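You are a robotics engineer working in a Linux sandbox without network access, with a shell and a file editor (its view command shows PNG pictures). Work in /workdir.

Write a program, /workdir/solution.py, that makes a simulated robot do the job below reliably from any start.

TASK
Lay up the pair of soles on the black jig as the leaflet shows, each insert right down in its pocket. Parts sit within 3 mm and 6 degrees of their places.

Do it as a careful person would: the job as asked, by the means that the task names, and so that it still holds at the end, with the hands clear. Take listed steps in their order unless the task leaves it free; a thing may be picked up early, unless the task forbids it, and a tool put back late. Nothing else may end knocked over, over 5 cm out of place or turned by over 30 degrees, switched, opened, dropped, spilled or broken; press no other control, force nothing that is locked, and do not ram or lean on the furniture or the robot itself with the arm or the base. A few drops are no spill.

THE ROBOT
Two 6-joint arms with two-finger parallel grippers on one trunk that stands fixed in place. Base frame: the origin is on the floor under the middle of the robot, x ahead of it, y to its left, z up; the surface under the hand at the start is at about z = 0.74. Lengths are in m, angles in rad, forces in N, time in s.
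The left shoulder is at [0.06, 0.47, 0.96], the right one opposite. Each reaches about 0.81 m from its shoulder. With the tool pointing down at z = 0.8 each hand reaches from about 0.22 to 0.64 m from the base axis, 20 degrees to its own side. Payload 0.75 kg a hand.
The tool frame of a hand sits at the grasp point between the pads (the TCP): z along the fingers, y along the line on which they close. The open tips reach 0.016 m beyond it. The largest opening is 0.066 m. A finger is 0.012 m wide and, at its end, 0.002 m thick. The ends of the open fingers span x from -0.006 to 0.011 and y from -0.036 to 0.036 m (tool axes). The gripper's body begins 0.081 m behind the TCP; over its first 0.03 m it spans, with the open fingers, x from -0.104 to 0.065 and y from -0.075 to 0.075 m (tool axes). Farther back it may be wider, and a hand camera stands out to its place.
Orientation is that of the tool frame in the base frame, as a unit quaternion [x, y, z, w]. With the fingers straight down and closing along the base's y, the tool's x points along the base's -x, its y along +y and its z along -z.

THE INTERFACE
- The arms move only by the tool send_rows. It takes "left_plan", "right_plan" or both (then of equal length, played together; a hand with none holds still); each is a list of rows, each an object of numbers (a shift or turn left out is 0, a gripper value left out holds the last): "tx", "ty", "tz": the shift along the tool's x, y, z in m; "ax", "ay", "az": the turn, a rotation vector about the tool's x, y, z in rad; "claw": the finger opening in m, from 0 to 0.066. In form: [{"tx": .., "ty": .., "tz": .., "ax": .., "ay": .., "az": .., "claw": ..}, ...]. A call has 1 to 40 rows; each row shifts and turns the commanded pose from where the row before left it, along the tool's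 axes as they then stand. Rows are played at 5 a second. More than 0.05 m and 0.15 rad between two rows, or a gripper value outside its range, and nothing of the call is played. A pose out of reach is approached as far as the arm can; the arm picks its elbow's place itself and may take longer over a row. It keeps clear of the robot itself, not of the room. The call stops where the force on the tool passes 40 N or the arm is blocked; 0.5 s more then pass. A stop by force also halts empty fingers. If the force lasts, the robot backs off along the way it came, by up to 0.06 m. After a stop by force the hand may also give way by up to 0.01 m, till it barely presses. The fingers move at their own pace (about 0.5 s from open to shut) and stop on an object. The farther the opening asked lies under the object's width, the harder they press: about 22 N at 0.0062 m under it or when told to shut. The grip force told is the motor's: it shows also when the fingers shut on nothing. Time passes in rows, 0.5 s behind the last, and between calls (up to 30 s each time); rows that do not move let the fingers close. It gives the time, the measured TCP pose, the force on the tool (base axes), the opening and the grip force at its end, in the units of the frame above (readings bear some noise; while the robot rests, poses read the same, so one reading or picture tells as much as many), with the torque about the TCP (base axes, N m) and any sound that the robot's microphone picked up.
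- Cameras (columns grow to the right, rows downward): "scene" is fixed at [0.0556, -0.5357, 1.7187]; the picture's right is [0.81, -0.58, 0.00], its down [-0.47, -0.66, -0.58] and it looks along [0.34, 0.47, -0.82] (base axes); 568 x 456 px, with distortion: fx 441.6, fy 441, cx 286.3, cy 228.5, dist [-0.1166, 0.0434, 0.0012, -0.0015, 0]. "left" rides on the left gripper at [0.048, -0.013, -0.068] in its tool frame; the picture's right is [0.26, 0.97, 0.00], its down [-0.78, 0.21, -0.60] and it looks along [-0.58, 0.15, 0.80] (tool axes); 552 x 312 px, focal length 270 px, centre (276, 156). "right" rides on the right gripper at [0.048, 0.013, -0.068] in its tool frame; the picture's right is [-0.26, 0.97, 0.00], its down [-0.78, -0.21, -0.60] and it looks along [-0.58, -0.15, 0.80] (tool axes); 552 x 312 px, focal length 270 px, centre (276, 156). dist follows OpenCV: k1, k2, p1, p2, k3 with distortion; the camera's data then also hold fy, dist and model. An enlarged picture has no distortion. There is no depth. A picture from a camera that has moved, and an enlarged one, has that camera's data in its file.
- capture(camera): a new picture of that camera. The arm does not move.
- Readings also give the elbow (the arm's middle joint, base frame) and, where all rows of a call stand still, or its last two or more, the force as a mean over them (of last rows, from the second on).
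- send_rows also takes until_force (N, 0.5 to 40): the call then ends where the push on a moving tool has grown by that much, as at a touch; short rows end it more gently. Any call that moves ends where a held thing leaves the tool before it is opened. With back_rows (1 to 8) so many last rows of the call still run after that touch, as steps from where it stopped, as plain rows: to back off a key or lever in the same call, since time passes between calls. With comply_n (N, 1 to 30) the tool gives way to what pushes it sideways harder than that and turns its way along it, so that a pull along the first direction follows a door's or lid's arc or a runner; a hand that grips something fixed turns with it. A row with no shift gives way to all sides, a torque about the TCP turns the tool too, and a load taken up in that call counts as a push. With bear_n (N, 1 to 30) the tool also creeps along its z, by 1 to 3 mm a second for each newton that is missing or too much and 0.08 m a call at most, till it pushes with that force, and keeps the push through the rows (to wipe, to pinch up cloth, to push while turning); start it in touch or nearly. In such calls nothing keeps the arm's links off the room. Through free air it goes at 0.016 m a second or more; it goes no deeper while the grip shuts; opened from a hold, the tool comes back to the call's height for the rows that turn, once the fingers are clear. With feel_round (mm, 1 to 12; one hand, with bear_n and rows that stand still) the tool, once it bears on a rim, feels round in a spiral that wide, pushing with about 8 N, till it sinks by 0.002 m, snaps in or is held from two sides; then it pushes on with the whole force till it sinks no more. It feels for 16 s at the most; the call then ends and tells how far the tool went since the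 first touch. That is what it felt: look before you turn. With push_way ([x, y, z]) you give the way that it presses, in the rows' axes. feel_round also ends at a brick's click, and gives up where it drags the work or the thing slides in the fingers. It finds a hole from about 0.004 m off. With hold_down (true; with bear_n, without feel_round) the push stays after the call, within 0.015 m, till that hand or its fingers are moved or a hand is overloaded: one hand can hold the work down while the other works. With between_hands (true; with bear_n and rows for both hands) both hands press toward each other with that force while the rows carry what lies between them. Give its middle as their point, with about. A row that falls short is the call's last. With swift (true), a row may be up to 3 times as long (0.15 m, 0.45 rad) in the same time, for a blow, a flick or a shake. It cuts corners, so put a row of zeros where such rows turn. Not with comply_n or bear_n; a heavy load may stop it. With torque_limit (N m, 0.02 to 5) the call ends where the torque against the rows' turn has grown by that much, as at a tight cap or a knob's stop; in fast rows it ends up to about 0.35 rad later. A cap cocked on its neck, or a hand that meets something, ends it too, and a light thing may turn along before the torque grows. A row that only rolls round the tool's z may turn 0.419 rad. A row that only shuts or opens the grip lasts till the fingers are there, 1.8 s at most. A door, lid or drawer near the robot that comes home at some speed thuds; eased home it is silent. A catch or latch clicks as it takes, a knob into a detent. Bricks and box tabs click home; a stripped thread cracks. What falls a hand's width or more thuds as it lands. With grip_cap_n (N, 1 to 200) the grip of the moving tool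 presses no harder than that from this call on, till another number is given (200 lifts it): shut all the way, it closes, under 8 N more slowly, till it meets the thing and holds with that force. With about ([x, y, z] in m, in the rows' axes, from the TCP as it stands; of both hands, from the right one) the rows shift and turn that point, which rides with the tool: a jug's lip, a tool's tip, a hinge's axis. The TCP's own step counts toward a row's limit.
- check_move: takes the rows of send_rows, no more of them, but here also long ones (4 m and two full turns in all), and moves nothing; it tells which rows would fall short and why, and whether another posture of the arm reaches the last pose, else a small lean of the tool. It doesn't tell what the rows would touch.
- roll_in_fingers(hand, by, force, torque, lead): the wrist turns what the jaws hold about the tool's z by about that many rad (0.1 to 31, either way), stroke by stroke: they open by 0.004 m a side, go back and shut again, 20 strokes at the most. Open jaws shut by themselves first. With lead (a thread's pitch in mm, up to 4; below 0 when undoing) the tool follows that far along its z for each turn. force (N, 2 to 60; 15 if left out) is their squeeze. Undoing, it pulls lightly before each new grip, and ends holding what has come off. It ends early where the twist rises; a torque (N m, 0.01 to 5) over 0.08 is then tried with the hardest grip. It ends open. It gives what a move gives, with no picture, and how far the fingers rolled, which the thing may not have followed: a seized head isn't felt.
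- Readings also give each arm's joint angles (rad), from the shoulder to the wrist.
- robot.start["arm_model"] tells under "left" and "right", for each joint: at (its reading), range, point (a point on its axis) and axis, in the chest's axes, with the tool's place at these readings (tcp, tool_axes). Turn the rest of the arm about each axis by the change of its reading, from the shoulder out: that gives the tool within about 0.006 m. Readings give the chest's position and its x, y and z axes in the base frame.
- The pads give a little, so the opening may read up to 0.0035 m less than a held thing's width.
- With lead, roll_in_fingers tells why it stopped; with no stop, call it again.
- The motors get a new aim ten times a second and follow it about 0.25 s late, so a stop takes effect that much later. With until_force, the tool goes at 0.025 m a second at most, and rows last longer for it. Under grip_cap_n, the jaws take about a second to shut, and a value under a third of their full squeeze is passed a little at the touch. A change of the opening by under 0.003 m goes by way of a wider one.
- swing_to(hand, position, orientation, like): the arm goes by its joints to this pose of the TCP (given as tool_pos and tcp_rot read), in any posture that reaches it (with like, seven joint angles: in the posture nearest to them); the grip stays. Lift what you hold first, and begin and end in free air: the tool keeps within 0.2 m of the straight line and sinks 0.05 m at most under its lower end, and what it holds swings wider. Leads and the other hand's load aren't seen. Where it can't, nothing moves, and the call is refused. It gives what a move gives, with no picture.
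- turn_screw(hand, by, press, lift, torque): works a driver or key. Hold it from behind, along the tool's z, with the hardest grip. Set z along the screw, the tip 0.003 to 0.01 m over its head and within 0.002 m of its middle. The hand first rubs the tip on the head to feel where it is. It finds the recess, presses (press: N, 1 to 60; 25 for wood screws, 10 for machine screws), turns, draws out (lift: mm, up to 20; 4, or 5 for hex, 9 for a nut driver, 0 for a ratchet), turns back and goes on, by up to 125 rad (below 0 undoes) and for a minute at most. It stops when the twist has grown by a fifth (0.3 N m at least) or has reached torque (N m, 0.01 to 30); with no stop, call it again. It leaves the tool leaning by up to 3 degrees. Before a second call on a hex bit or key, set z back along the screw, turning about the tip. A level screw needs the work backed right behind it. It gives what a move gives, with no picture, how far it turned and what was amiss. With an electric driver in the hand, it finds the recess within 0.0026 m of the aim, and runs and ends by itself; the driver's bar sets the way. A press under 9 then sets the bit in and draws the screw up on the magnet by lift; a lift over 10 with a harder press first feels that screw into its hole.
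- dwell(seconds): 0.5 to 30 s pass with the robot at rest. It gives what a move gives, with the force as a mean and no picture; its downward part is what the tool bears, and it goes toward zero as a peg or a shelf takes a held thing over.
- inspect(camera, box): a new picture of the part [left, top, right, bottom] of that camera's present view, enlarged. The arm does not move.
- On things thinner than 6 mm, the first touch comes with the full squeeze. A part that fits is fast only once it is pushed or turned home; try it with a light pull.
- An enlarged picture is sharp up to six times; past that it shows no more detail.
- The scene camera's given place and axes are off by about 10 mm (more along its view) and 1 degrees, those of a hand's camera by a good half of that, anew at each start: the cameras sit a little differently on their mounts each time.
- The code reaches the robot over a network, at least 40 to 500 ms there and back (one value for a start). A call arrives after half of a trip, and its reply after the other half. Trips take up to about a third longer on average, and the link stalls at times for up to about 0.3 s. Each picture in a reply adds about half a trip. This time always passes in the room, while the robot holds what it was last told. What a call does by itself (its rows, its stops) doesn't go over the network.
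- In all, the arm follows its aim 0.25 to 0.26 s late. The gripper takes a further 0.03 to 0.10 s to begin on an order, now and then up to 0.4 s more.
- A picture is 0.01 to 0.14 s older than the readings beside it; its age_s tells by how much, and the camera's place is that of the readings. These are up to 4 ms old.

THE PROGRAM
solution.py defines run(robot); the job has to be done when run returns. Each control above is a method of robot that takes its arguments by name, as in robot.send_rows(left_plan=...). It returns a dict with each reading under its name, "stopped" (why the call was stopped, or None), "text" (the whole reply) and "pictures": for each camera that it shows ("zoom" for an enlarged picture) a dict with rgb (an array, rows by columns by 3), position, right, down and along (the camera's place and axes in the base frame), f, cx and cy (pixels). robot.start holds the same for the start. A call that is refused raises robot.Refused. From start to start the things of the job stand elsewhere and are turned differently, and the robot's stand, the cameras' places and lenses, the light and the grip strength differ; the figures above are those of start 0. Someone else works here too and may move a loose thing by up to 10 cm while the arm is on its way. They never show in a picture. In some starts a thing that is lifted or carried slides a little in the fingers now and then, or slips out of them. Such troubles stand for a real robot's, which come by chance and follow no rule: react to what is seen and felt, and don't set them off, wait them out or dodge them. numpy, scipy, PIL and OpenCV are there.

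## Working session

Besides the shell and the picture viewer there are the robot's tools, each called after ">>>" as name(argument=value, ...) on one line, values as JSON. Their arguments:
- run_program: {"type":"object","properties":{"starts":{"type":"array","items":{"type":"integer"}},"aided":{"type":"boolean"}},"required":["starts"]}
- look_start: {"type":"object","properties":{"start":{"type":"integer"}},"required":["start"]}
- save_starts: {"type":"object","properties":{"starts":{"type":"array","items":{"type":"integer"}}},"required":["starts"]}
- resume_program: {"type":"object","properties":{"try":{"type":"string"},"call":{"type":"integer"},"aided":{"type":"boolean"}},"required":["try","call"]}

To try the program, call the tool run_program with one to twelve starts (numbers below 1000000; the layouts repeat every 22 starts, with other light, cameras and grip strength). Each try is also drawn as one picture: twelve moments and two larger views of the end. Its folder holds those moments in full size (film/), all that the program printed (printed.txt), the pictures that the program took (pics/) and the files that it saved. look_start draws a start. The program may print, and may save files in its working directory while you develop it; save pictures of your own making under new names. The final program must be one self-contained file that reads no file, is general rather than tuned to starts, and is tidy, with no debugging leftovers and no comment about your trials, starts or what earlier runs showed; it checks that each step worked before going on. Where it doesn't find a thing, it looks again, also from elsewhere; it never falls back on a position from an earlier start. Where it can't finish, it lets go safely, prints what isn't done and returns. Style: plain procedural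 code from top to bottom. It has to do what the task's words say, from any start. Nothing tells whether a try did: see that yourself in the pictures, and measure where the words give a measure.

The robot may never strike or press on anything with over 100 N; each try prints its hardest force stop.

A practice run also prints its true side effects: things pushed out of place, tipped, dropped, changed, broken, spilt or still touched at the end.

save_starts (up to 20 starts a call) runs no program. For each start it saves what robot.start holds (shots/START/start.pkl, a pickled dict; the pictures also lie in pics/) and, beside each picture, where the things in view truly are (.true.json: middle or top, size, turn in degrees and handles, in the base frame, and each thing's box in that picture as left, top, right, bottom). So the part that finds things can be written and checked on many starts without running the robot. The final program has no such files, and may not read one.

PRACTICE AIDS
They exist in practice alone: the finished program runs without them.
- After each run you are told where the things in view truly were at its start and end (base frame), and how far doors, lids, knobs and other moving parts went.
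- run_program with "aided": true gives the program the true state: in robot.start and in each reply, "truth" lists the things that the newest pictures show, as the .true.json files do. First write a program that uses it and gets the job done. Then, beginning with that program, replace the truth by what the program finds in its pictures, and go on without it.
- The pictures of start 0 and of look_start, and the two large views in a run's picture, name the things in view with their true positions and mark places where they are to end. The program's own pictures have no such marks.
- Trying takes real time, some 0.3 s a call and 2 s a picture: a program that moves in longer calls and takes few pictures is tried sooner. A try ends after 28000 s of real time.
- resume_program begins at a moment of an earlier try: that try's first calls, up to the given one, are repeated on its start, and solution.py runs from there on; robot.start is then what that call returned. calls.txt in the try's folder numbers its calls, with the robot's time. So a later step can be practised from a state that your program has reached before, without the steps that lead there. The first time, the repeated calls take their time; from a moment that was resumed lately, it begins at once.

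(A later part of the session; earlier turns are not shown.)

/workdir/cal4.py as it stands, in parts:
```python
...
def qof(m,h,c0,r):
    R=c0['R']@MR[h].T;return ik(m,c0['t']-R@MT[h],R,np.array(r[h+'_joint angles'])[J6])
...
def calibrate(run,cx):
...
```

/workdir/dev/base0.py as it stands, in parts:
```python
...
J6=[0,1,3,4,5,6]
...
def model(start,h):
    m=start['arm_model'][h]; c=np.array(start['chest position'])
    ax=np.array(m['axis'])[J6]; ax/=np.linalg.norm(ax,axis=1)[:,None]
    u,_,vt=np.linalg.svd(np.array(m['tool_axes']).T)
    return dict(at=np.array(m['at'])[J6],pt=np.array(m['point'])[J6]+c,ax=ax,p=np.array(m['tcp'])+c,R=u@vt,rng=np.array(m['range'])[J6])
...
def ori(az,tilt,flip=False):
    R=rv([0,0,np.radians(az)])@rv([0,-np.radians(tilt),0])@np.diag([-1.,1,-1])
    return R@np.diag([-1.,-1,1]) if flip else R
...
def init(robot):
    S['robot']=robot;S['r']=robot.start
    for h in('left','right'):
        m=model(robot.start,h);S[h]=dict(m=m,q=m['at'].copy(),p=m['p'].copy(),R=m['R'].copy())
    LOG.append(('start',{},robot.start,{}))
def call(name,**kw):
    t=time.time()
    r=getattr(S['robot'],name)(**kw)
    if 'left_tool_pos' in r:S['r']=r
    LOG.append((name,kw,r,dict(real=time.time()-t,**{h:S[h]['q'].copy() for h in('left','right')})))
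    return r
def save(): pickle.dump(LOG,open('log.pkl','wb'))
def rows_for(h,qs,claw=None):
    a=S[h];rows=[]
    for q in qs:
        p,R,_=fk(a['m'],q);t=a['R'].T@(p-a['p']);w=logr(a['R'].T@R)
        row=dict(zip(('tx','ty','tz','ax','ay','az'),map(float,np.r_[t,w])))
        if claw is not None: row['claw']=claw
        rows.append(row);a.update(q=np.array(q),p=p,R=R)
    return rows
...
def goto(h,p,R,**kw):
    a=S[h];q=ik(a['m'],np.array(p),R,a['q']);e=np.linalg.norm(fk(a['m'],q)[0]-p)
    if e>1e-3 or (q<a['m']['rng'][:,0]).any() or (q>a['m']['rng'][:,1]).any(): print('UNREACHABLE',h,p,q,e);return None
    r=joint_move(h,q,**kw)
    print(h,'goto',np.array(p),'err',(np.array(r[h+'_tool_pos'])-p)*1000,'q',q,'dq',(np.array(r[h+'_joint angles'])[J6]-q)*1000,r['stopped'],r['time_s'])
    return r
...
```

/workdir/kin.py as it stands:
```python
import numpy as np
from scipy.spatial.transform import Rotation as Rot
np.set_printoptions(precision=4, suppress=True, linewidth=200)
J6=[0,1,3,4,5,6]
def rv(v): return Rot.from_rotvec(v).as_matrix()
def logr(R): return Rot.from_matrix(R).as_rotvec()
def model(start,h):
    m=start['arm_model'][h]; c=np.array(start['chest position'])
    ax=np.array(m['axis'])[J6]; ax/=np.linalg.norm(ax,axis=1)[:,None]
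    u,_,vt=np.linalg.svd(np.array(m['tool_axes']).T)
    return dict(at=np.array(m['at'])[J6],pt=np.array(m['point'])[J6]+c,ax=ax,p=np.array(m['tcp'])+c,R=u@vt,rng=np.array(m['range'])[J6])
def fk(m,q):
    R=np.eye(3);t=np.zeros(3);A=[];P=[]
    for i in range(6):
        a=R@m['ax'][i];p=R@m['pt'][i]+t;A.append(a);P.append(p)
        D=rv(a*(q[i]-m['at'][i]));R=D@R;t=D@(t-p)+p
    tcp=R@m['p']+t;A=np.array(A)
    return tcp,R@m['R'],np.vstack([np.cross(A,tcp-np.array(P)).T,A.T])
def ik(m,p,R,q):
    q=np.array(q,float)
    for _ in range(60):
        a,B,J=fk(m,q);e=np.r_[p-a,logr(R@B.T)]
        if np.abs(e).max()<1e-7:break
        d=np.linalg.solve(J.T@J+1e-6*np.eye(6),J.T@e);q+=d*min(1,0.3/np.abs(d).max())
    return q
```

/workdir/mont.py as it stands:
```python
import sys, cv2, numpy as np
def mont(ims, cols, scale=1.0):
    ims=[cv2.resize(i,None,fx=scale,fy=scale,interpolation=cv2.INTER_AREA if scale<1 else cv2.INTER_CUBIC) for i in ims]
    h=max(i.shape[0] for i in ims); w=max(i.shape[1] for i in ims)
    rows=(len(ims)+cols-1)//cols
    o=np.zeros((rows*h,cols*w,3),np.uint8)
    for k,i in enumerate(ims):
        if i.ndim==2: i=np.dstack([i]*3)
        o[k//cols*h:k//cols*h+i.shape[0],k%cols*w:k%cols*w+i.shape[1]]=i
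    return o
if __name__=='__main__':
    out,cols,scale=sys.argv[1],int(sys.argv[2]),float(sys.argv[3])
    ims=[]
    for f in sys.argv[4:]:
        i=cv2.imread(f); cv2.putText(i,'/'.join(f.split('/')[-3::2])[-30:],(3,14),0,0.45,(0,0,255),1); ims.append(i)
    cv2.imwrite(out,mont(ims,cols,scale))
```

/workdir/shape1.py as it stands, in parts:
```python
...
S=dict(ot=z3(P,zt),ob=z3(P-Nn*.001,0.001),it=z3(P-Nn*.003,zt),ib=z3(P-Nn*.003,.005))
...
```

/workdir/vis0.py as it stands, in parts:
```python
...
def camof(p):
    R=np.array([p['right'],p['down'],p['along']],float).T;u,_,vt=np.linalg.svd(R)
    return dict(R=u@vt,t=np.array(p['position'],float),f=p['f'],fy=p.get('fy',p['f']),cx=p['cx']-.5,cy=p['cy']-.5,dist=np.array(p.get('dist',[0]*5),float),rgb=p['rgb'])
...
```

View /workdir/tmp/a.png

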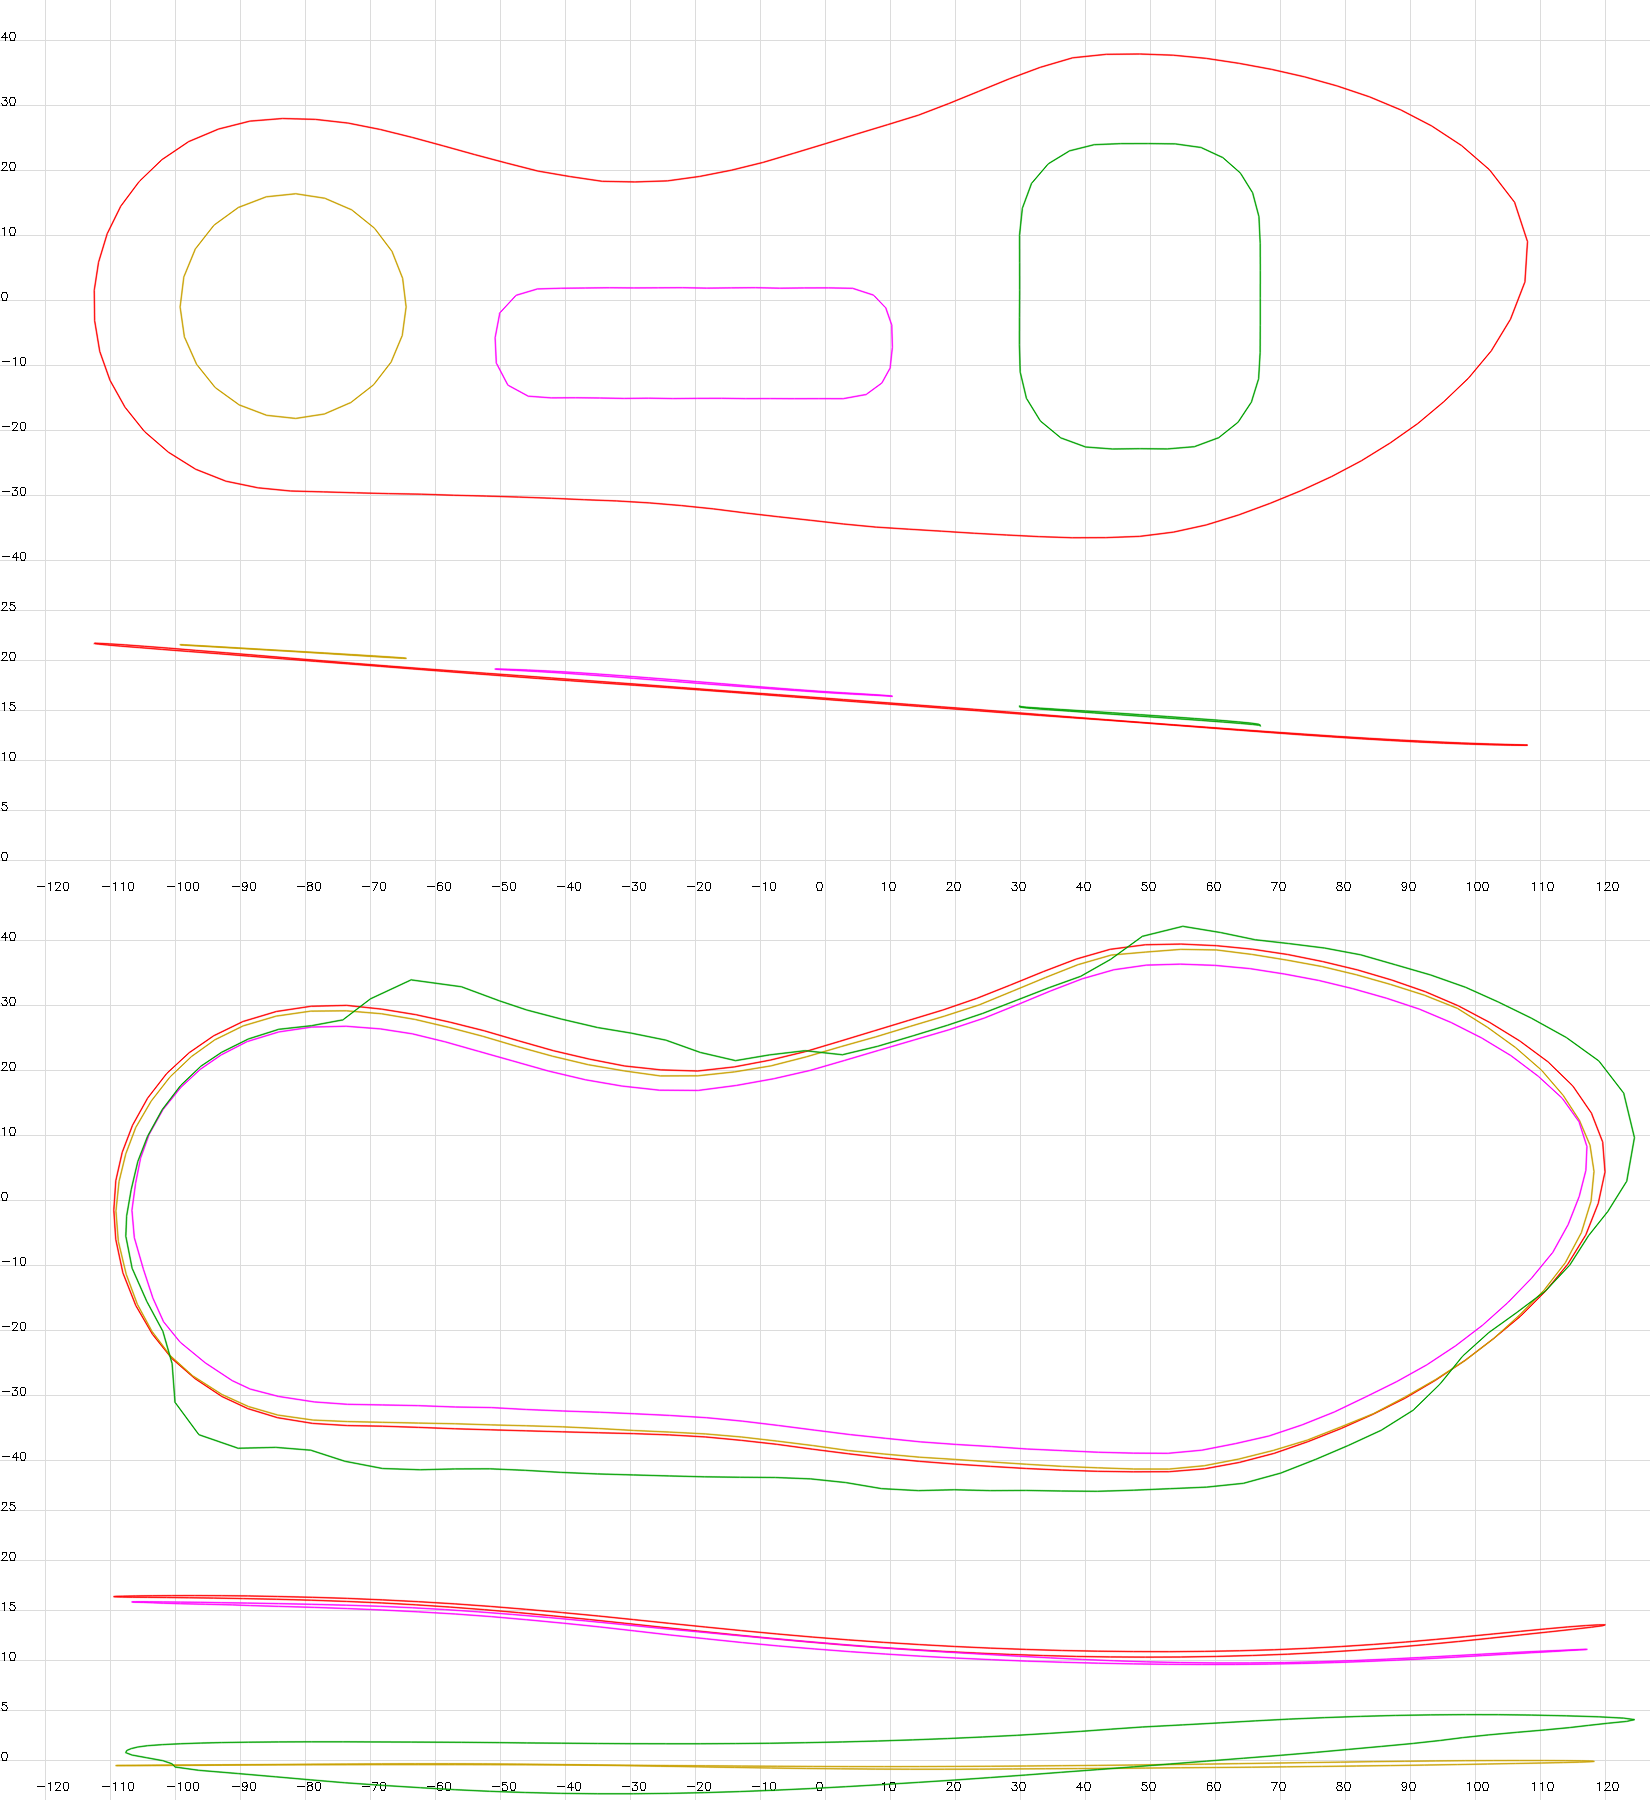

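```bash
cd /workdir
cat dev/base0.py - > solution.py <<'EOF'
def run(robot):
    init(robot)
    goto('right',[0.30,-0.55,1.0],ori(0,0))
    goto('left',[0.5,0.01,0.86],ori(0,33,True))
    h='left';q0=S[h]['q'].copy();st=np.array([2,-5,4,4,2,3])*1e-3
    call('dwell',seconds=2);call('capture',camera=h)
    k=0
    for s in [1]*9+[0,0]+[-1]*14+[0,0]+[1]*12+[-3,3,-3,3,-6,6]:
        k+=s
        if s: call('send_rows',left_plan=rows_for(h,[q0+k*st])+[{}])
        else: call('dwell',seconds=4)
        call('capture',camera=h)
    save()
EOF
cat > id1.py <<'EOF'
from cal4 import *
import sys
from mont import mont
ims=[]
for run in sys.argv[1:]:
    L=pickle.load(open(run+'/log.pkl','rb'));h='left';m=model(L[0][2],h);C=[];Q=[];Q2=[]
    for i,l in enumerate(L):
        if l[0]=='capture':
            r=L[i-1][2];C.append(l[3][h]);Q.append(qof(m,h,camof(l[2]['pictures'][h]),r));Q2.append(np.array(r[h+'_joint angles'])[J6])
    C,Q,Q2=[(np.array(x)-C[0])*1000 for x in(C,Q,Q2)]
    for j in range(6):
        im=np.full((300,280,3),255,np.uint8);s=2.8*5/np.abs([2,5,4,4,2,3][j])*.6;mid=C[:,j].mean()
        for y in range(-100,100,10): cv2.line(im,(0,int(150-(y-mid)*s)),(280,int(150-(y-mid)*s)),(220,220,220))
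        for A,col in((C,(0,0,0)),(Q,(255,0,0)),(Q2,(0,0,255))): cv2.polylines(im,[np.int32(np.c_[np.arange(len(A))*6,150-(A[:,j]-mid)*s]*16)],False,col,1,cv2.LINE_AA,4)
        ims.append(im)
wr('a',mont(ims,6))
EOF
```

```text
(no output)
```

>>> run_program(starts=[0,4,10], aided=true)

```text
start 0: the program ran to its end; ended at 77 s after 94 calls; force stops 0; side effects: none; picture: runs/008_start0/film.png
truly, at the start (base frame, m): left-foot outsole middle [0.561, 0.161, 0.749], turned -1.0 degrees; left-foot midsole middle [0.531, -0.276, 0.752], turned -165.0 degrees; heel cushion middle [0.321, 0.274, 0.746], turned -67.0 degrees; arch shank middle [0.49, -0.068, 0.755], turned 89.0 degrees; forefoot pad middle [0.372, -0.249, 0.744], turned -166.0 degrees; right-foot outsole middle [0.518, 0.391, 0.749], turned -86.0 degrees; right-foot midsole middle [0.571, -0.419, 0.752], turned 7.0 degrees; heel cushion middle [0.359, 0.118, 0.746], turned 68.0 degrees; arch shank middle [0.272, 0.129, 0.743], turned 101.0 degrees; forefoot pad middle [0.282, -0.259, 0.744], turned -33.0 degrees; shank rest middle [0.298, 0.01, 0.745], turned -90.0 degrees
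truly, at the end (base frame, m): left-foot outsole middle [0.561, 0.161, 0.749], turned -1.0 degrees; left-foot midsole middle [0.531, -0.276, 0.752], turned -165.0 degrees; heel cushion middle [0.321, 0.274, 0.746], turned -67.0 degrees; arch shank middle [0.49, -0.068, 0.755], turned 89.0 degrees; forefoot pad middle [0.372, -0.249, 0.744], turned -166.0 degrees; right-foot outsole middle [0.518, 0.391, 0.749], turned -86.0 degrees; right-foot midsole middle [0.571, -0.419, 0.752], turned 7.0 degrees; heel cushion middle [0.359, 0.118, 0.746], turned 68.0 degrees; arch shank middle [0.272, 0.129, 0.743], turned 101.0 degrees; forefoot pad middle [0.282, -0.259, 0.744], turned -33.0 degrees; shank rest middle [0.298, 0.01, 0.745], turned -90.0 degrees; shank rest middle [0.298, -0.11, 0.745], turned -90.0 degrees; leaflet middle [0.802, 0.003, 0.873], turned -87.0 degrees
right goto [ 0.3  -0.55  1.  ] err [ 1.3  0.8 -2.6] q [-0.3213 -0.3278  2.1112 -0.0002  1.359  -0.322 ] dq [ -4.7254  16.7703  -6.1623  14.189    5.958  -10.0138] None 3.1
left goto [0.5  0.01 0.86] err [1.1 3.3 0.3] q [ 0.9466  0.917   0.8803 -0.5357  1.0485 -1.9935] dq [-4.5966  2.9502 -9.3265  8.7039 16.5273 -6.4946] None 8.4

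start 4: the program ran to its end; ended at 105 s after 94 calls; force stops 0; side effects: none; picture: runs/008_start4/film.png
truly, at the start (base frame, m): left-foot outsole middle [0.543, 0.173, 0.749], turned 0.0 degrees; left-foot midsole middle [0.568, -0.281, 0.752], turned 170.0 degrees; heel cushion middle [0.366, 0.173, 0.746], turned -118.0 degrees; arch shank middle [0.486, -0.093, 0.755], turned 81.0 degrees; forefoot pad middle [0.323, -0.191, 0.744], turned -100.0 degrees; right-foot outsole middle [0.47, 0.378, 0.749], turned 139.0 degrees; right-foot midsole middle [0.507, -0.477, 0.752], turned -78.0 degrees; heel cushion middle [0.309, 0.297, 0.746], turned -125.0 degrees; arch shank middle [0.4, -0.226, 0.743], turned -84.0 degrees; forefoot pad middle [0.333, -0.342, 0.744], turned 17.0 degrees; shank rest middle [0.348, 0.01, 0.745], turned -90.0 degrees; shank rest middle [0.348, -0.11, 0.745], turned -90.0 degrees
truly, at the end (base frame, m): left-foot outsole middle [0.543, 0.173, 0.749], turned 0.0 degrees; left-foot midsole middle [0.568, -0.281, 0.752], turned 170.0 degrees; heel cushion middle [0.366, 0.173, 0.746], turned -118.0 degrees; arch shank middle [0.486, -0.093, 0.755], turned 81.0 degrees; forefoot pad middle [0.323, -0.191, 0.744], turned -100.0 degrees; right-foot outsole middle [0.47, 0.378, 0.749], turned 139.0 degrees; right-foot midsole middle [0.507, -0.477, 0.752], turned -78.0 degrees; arch shank middle [0.4, -0.226, 0.743], turned -84.0 degrees; forefoot pad middle [0.333, -0.342, 0.744], turned 17.0 degrees; shank rest middle [0.348, 0.01, 0.745], turned -90.0 degrees; shank rest middle [0.348, -0.11, 0.745], turned -90.0 degrees; leaflet middle [0.809, -0.087, 0.873], turned -93.0 degrees
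right goto [ 0.3  -0.55  1.  ] err [ 0.8  2.6 -2.5] q [-0.3223 -0.3277  2.1119 -0.0003  1.3584 -0.3231] dq [ 3.3212  9.746   0.101  12.3213  2.6258  0.0521] None 2.6
left goto [0.5  0.01 0.86] err [-2.9  0.6  1. ] q [ 0.9471  0.9189  0.8775 -0.5358  1.0496 -1.9934] dq [ 1.8695 -9.8754 14.4971  4.7966  1.4131  3.4114] None 8.2

start 10: the program ran to its end; ended at 99 s after 94 calls; force stops 0; side effects: none; picture: runs/008_start10/film.png
truly, at the start (base frame, m): left-foot outsole middle [0.484, 0.15, 0.749], turned -4.0 degrees; left-foot midsole middle [0.519, -0.235, 0.752], turned 0.0 degrees; heel cushion middle [0.296, 0.12, 0.746], turned 107.0 degrees; arch shank middle [0.454, 0.042, 0.755], turned -60.0 degrees; forefoot pad middle [0.36, -0.26, 0.744], turned 125.0 degrees; right-foot outsole middle [0.412, 0.363, 0.749], turned 175.0 degrees; right-foot midsole middle [0.463, -0.399, 0.752], turned 18.0 degrees; heel cushion middle [0.381, 0.261, 0.746], turned 122.0 degrees; arch shank middle [0.332, -0.101, 0.754], turned -42.0 degrees; forefoot pad middle [0.299, -0.176, 0.744], turned 156.0 degrees; shank rest middle [0.298, 0.01, 0.745], turned -90.0 degrees; shank rest middle [0.301, -0.069, 0.745], turned -101.0 degrees
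truly, at the end (base frame, m): left-foot outsole middle [0.484, 0.15, 0.749], turned -4.0 degrees; left-foot midsole middle [0.519, -0.235, 0.752], turned 0.0 degrees; heel cushion middle [0.296, 0.12, 0.746], turned 107.0 degrees; arch shank middle [0.454, 0.042, 0.755], turned -60.0 degrees; forefoot pad middle [0.36, -0.26, 0.744], turned 125.0 degrees; right-foot outsole middle [0.412, 0.363, 0.749], turned 175.0 degrees; right-foot midsole middle [0.463, -0.399, 0.752], turned 18.0 degrees; heel cushion middle [0.381, 0.261, 0.746], turned 122.0 degrees; arch shank middle [0.332, -0.101, 0.754], turned -42.0 degrees; forefoot pad middle [0.299, -0.176, 0.744], turned 156.0 degrees; shank rest middle [0.298, 0.01, 0.745], turned -90.0 degrees; shank rest middle [0.301, -0.069, 0.745], turned -101.0 degrees; leaflet middle [0.801, 0.059, 0.873], turned -93.0 degrees
right goto [ 0.3  -0.55  1.  ] err [ 0.2  0.9 -0.4] q [-0.3219 -0.3276  2.1122 -0.0002  1.3578 -0.3226] dq [-3.0752  6.602  -4.164   7.1501  7.2024 -3.3781] None 2.3
left goto [0.5  0.01 0.86] err [-0.3  2.3  1.9] q [ 0.947   0.9181  0.8796 -0.536   1.0483 -1.993 ] dq [-2.9714 -3.1336 -5.621   9.0395 17.6531  0.0095] None 7.9
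```

```bash
cd /workdir; python3 id1.py runs/008_start{0,4,10}
```

```text
(no output)
```

View /workdir/tmp/a.png

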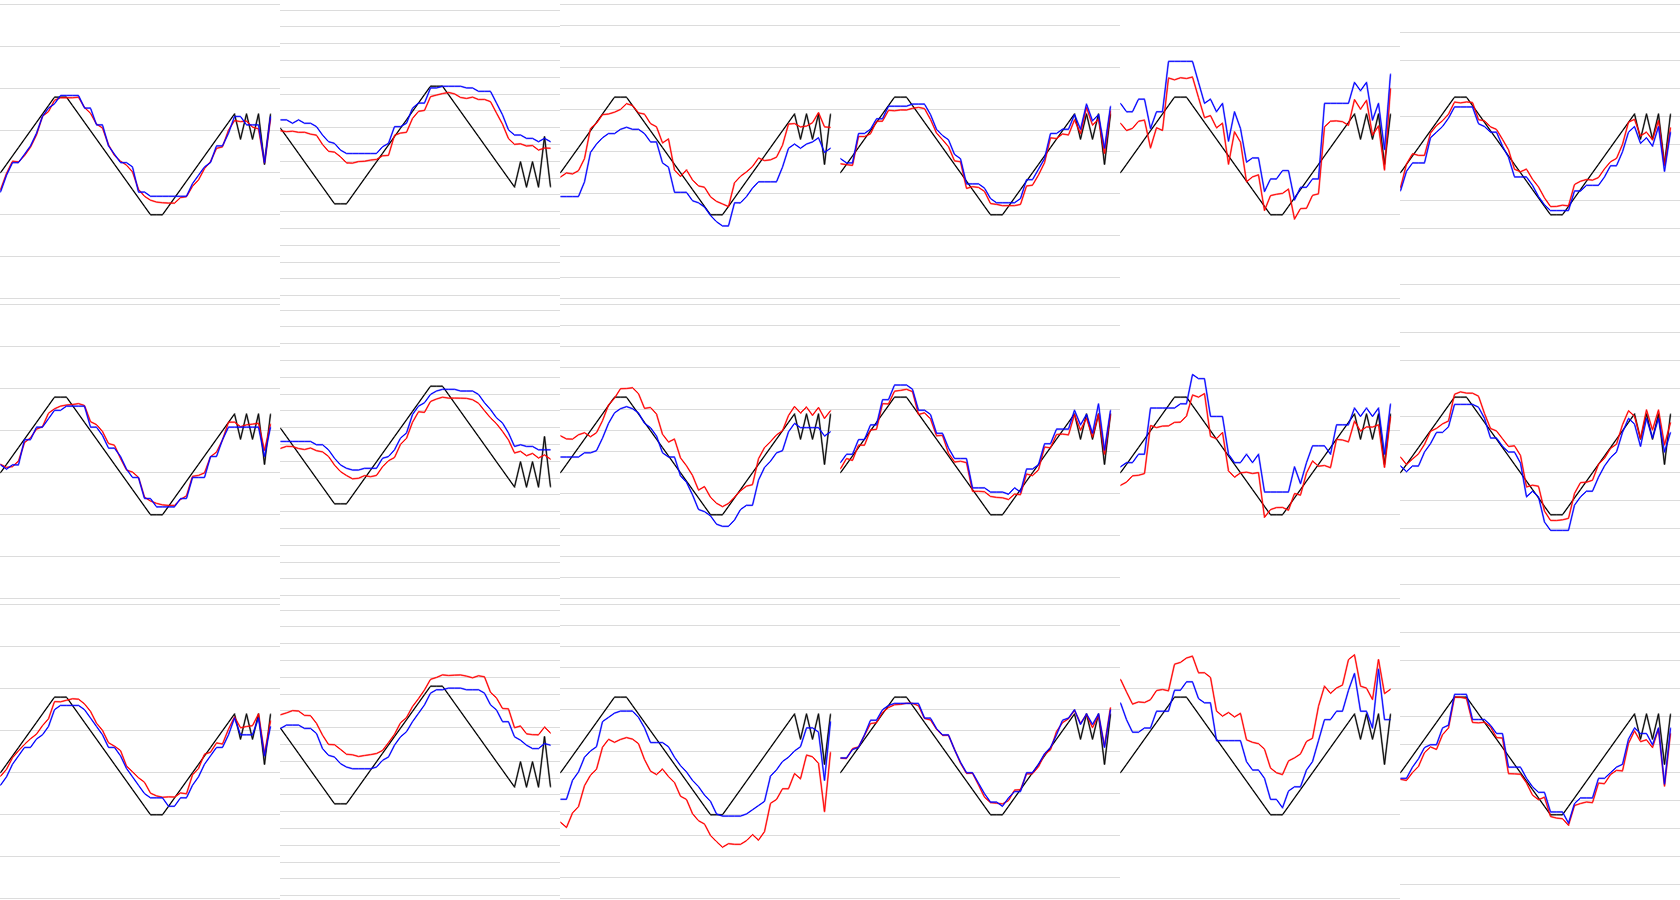

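```bash
cd /workdir && ls -la . dev tmp runs shots | head -150
```

```text
.:
total 100
drwxr-xr-x  8 agent agent 4096 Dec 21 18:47 .
drwxr-xr-x 22 root  root  4096 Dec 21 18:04 ..
-rw-r--r--  1 agent agent 1124 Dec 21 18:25 cal1.py
-rw-r--r--  1 agent agent 1808 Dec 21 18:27 cal2.py
-rw-r--r--  1 agent agent 1080 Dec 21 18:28 cal3.py
-rw-r--r--  1 agent agent 2077 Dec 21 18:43 cal4.py
drwxr-xr-x  2 agent agent 4096 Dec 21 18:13 dev
-rw-r--r--  1 agent agent  866 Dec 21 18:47 id1.py
-rw-r--r--  1 agent agent 1307 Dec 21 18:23 jig1.py
-rw-r--r--  1 agent agent 1267 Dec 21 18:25 jig2.py
-rw-r--r--  1 agent agent 2951 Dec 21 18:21 jigfit.py
-rw-r--r--  1 agent agent 1141 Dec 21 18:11 kin.py
-rw-r--r--  1 agent agent  772 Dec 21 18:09 mont.py
drwxr-xr-x  2 agent agent 4096 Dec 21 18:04 pics
drwxr-xr-x 15 agent agent 4096 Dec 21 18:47 runs
-rw-r--r--  1 agent agent 5237 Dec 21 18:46 shape.py
-rw-r--r--  1 agent agent 1778 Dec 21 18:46 shape1.py
drwxr-xr-x 13 agent agent 4096 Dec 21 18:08 shots
-rw-r--r--  1 agent agent 4520 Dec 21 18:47 solution.py
drwxr-xr-x  3 agent agent 4096 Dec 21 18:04 start0
drwxr-xr-x  2 agent agent 4096 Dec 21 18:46 tmp
-rw-r--r--  1 agent agent 1233 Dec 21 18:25 vis0.py

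dev:
total 12
drwxr-xr-x 2 agent agent 4096 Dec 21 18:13 .
drwxr-xr-x 8 agent agent 4096 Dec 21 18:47 ..
-rw-r--r-- 1 agent agent 4041 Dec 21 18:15 base0.py

runs:
total 60
drwxr-xr-x 15 agent agent 4096 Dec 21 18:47 .
drwxr-xr-x  8 agent agent 4096 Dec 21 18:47 ..
drwxr-xr-x  4 agent agent 4096 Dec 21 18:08 002_start0
drwxr-xr-x  4 agent agent 4096 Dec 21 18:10 003_start0
drwxr-xr-x  4 agent agent 4096 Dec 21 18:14 004_start0
drwxr-xr-x  4 agent agent 4096 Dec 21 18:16 005_start0
drwxr-xr-x  4 agent agent 4096 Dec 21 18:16 005_start4
drwxr-xr-x  4 agent agent 4096 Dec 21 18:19 006_start0
drwxr-xr-x  4 agent agent 4096 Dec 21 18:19 006_start4
drwxr-xr-x  4 agent agent 4096 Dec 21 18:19 006_start6
drwxr-xr-x  4 agent agent 4096 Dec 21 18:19 006_start7
drwxr-xr-x  4 agent agent 4096 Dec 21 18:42 007_start10
drwxr-xr-x  4 agent agent 4096 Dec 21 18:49 008_start0
drwxr-xr-x  4 agent agent 4096 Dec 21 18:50 008_start10
drwxr-xr-x  4 agent agent 4096 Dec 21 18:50 008_start4

shots:
total 52
drwxr-xr-x 13 agent agent 4096 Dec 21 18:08 .
drwxr-xr-x  8 agent agent 4096 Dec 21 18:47 ..
drwxr-xr-x  3 agent agent 4096 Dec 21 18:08 0
drwxr-xr-x  3 agent agent 4096 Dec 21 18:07 1
drwxr-xr-x  3 agent agent 4096 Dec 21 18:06 10
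drwxr-xr-x  3 agent agent 4096 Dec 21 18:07 2
drwxr-xr-x  3 agent agent 4096 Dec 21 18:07 3
drwxr-xr-x  3 agent agent 4096 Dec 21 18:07 4
drwxr-xr-x  3 agent agent 4096 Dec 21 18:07 5
drwxr-xr-x  3 agent agent 4096 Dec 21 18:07 6
drwxr-xr-x  3 agent agent 4096 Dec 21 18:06 7
drwxr-xr-x  3 agent agent 4096 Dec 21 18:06 8
drwxr-xr-x  3 agent agent 4096 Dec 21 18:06 9

tmp:
total 575052
drwxr-xr-x 2 agent agent      4096 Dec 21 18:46 .
drwxr-xr-x 8 agent agent      4096 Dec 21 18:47 ..
-rw-r--r-- 1 agent agent      2048 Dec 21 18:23 O0.npy
-rw-r--r-- 1 agent agent      2048 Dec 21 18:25 O1.npy
-rw-r--r-- 1 agent agent    253905 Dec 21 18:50 a.png
-rw-r--r-- 1 agent agent   2617861 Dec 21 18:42 b.png
-rw-r--r-- 1 agent agent   1486579 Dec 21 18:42 c.png
-rw-r--r-- 1 agent agent   2123201 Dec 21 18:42 d.png
-rw-r--r-- 1 agent agent   5509814 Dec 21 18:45 med.pkl
-rw-r--r-- 1 agent agent  26922702 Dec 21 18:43 pics0.pkl
-rw-r--r-- 1 agent agent  60553961 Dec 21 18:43 pics10.pkl
-rw-r--r-- 1 agent agent  26922702 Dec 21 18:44 pics4.pkl
-rw-r--r-- 1 agent agent  26922702 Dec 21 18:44 pics6.pkl
-rw-r--r-- 1 agent agent  26922702 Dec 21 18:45 pics7.pkl
-rw-r--r-- 1 agent agent 108382383 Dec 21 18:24 res.pkl
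-rw-r--r-- 1 agent agent 108382417 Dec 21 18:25 res1.pkl
-rw-r--r-- 1 agent agent 108419660 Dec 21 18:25 res2.pkl
-rw-r--r-- 1 agent agent  83390246 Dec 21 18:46 shape1.pkl
```

```bash
cd /workdir && cat dev/base0.py dev/vis0.py dev/jigfit.py dev/cal2.py dev/cal4.py
```

```text
import numpy as np, cv2, pickle, time
from scipy.spatial.transform import Rotation as Rot
np.set_printoptions(precision=4, suppress=True, linewidth=200)
J6=[0,1,3,4,5,6]
def rv(v): return Rot.from_rotvec(v).as_matrix()
def logr(R): return Rot.from_matrix(R).as_rotvec()
def model(start,h):
    m=start['arm_model'][h]; c=np.array(start['chest position'])
    ax=np.array(m['axis'])[J6]; ax/=np.linalg.norm(ax,axis=1)[:,None]
    u,_,vt=np.linalg.svd(np.array(m['tool_axes']).T)
    return dict(at=np.array(m['at'])[J6],pt=np.array(m['point'])[J6]+c,ax=ax,p=np.array(m['tcp'])+c,R=u@vt,rng=np.array(m['range'])[J6])
def fk(m,q):
    R=np.eye(3);t=np.zeros(3);A=[];P=[]
    for i in range(6):
        a=R@m['ax'][i];p=R@m['pt'][i]+t;A.append(a);P.append(p)
        D=rv(a*(q[i]-m['at'][i]));R=D@R;t=D@(t-p)+p
    tcp=R@m['p']+t;A=np.array(A)
    return tcp,R@m['R'],np.vstack([np.cross(A,tcp-np.array(P)).T,A.T])
def ik(m,p,R,q):
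    q=np.array(q,float)
    for _ in range(80):
        a,B,J=fk(m,q);e=np.r_[p-a,logr(R@B.T)]
        if np.abs(e).max()<1e-7:break
        d=np.linalg.solve(J.T@J+1e-6*np.eye(6),J.T@e);q+=d*min(1,0.3/np.abs(d).max())
    q[5]=(q[5]+np.pi)%(2*np.pi)-np.pi
    return q
def ori(az,tilt,flip=False):
    R=rv([0,0,np.radians(az)])@rv([0,-np.radians(tilt),0])@np.diag([-1.,1,-1])
    return R@np.diag([-1.,-1,1]) if flip else R
S={};LOG=[]
def init(robot):
    S['robot']=robot;S['r']=robot.start
    for h in('left','right'):
        m=model(robot.start,h);S[h]=dict(m=m,q=m['at'].copy(),p=m['p'].copy(),R=m['R'].copy())
    LOG.append(('start',{},robot.start,{}))
def call(name,**kw):
    t=time.time()
    r=getattr(S['robot'],name)(**kw)
    if 'left_tool_pos' in r:S['r']=r
    LOG.append((name,kw,r,dict(real=time.time()-t,**{h:S[h]['q'].copy() for h in('left','right')})))
    return r
def save(): pickle.dump(LOG,open('log.pkl','wb'))
def rows_for(h,qs,claw=None):
    a=S[h];rows=[]
    for q in qs:
        p,R,_=fk(a['m'],q);t=a['R'].T@(p-a['p']);w=logr(a['R'].T@R)
        row=dict(zip(('tx','ty','tz','ax','ay','az'),map(float,np.r_[t,w])))
        if claw is not None: row['claw']=claw
        rows.append(row);a.update(q=np.array(q),p=p,R=R)
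    return rows
def joint_move(h,q1,claw=None,speed=1,**kw):
    a=S[h];q0=a['q'];n=1
    while True:
        qs=[q0+(q1-q0)*k/n for k in range(n+1)];P=[fk(a['m'],q) for q in qs]
        if all(np.linalg.norm(x[0]-y[0])<0.048*speed and np.linalg.norm(logr(x[1].T@y[1]))<0.145*speed for x,y in zip(P,P[1:])):break
        n+=1
    qs=qs[1:]
    for k in range(0,len(qs),40):
        r=call('send_rows',**{h+'_plan':rows_for(h,qs[k:k+40],claw)},**kw)
    return r
def goto(h,p,R,**kw):
    a=S[h];q=ik(a['m'],np.array(p),R,a['q']);e=np.linalg.norm(fk(a['m'],q)[0]-p)
    if e>1e-3 or (q<a['m']['rng'][:,0]).any() or (q>a['m']['rng'][:,1]).any(): print('UNREACHABLE',h,p,q,e);return None
    r=joint_move(h,q,**kw)
    print(h,'goto',np.array(p),'err',(np.array(r[h+'_tool_pos'])-p)*1000,'q',q,'dq',(np.array(r[h+'_joint angles'])[J6]-q)*1000,r['stopped'],r['time_s'])
    return r
CAM={'left':np.array([0.048,-0.013,-0.068]),'right':np.array([0.048,0.013,-0.068])}
def camto(h,c,R,**kw): return goto(h,np.array(c)-R@CAM[h],R,**kw)
AXIS={'left':np.array([-0.58,0.15,0.80]),'right':np.array([-0.58,-0.15,0.80])}
def safe_goto(h,p,R,**kw):
    import copy
    a=S[h];q=ik(a['m'],np.array(p),R,a['q']);e=np.linalg.norm(fk(a['m'],q)[0]-p)
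    if e>1e-3 or (q<a['m']['rng'][:,0]+0.03).any() or (q>a['m']['rng'][:,1]-0.03).any() or q[2]<0.6 or q[4]<0.25: return None
    keep=dict(a);P=[fk(a['m'],a['q']+(q-a['q'])*k/12) for k in range(1,13)]
    if min(x[0][2] for x in P)<0.80: return None
    rows=rows_for(h,[a['q']+(q-a['q'])*k/12 for k in range(1,13)]);a.update(keep)
    t=call('check_move',**{h+'_plan':rows})['text']
    if 'short' in t: print('skip',t);return None
    return joint_move(h,q,**kw)
def look(h,target,d,R,up=0.2,**kw):
    v=AXIS[h]+up*np.array([0.8,0,0.58]);v/=np.linalg.norm(v)
    return safe_goto(h,np.array(target)-R@(v*d+CAM[h]),R,**kw)cat: dev/vis0.py: No such file or directory
cat: dev/jigfit.py: No such file or directory
cat: dev/cal2.py: No such file or directory
cat: dev/cal4.py: No such file or directory
```

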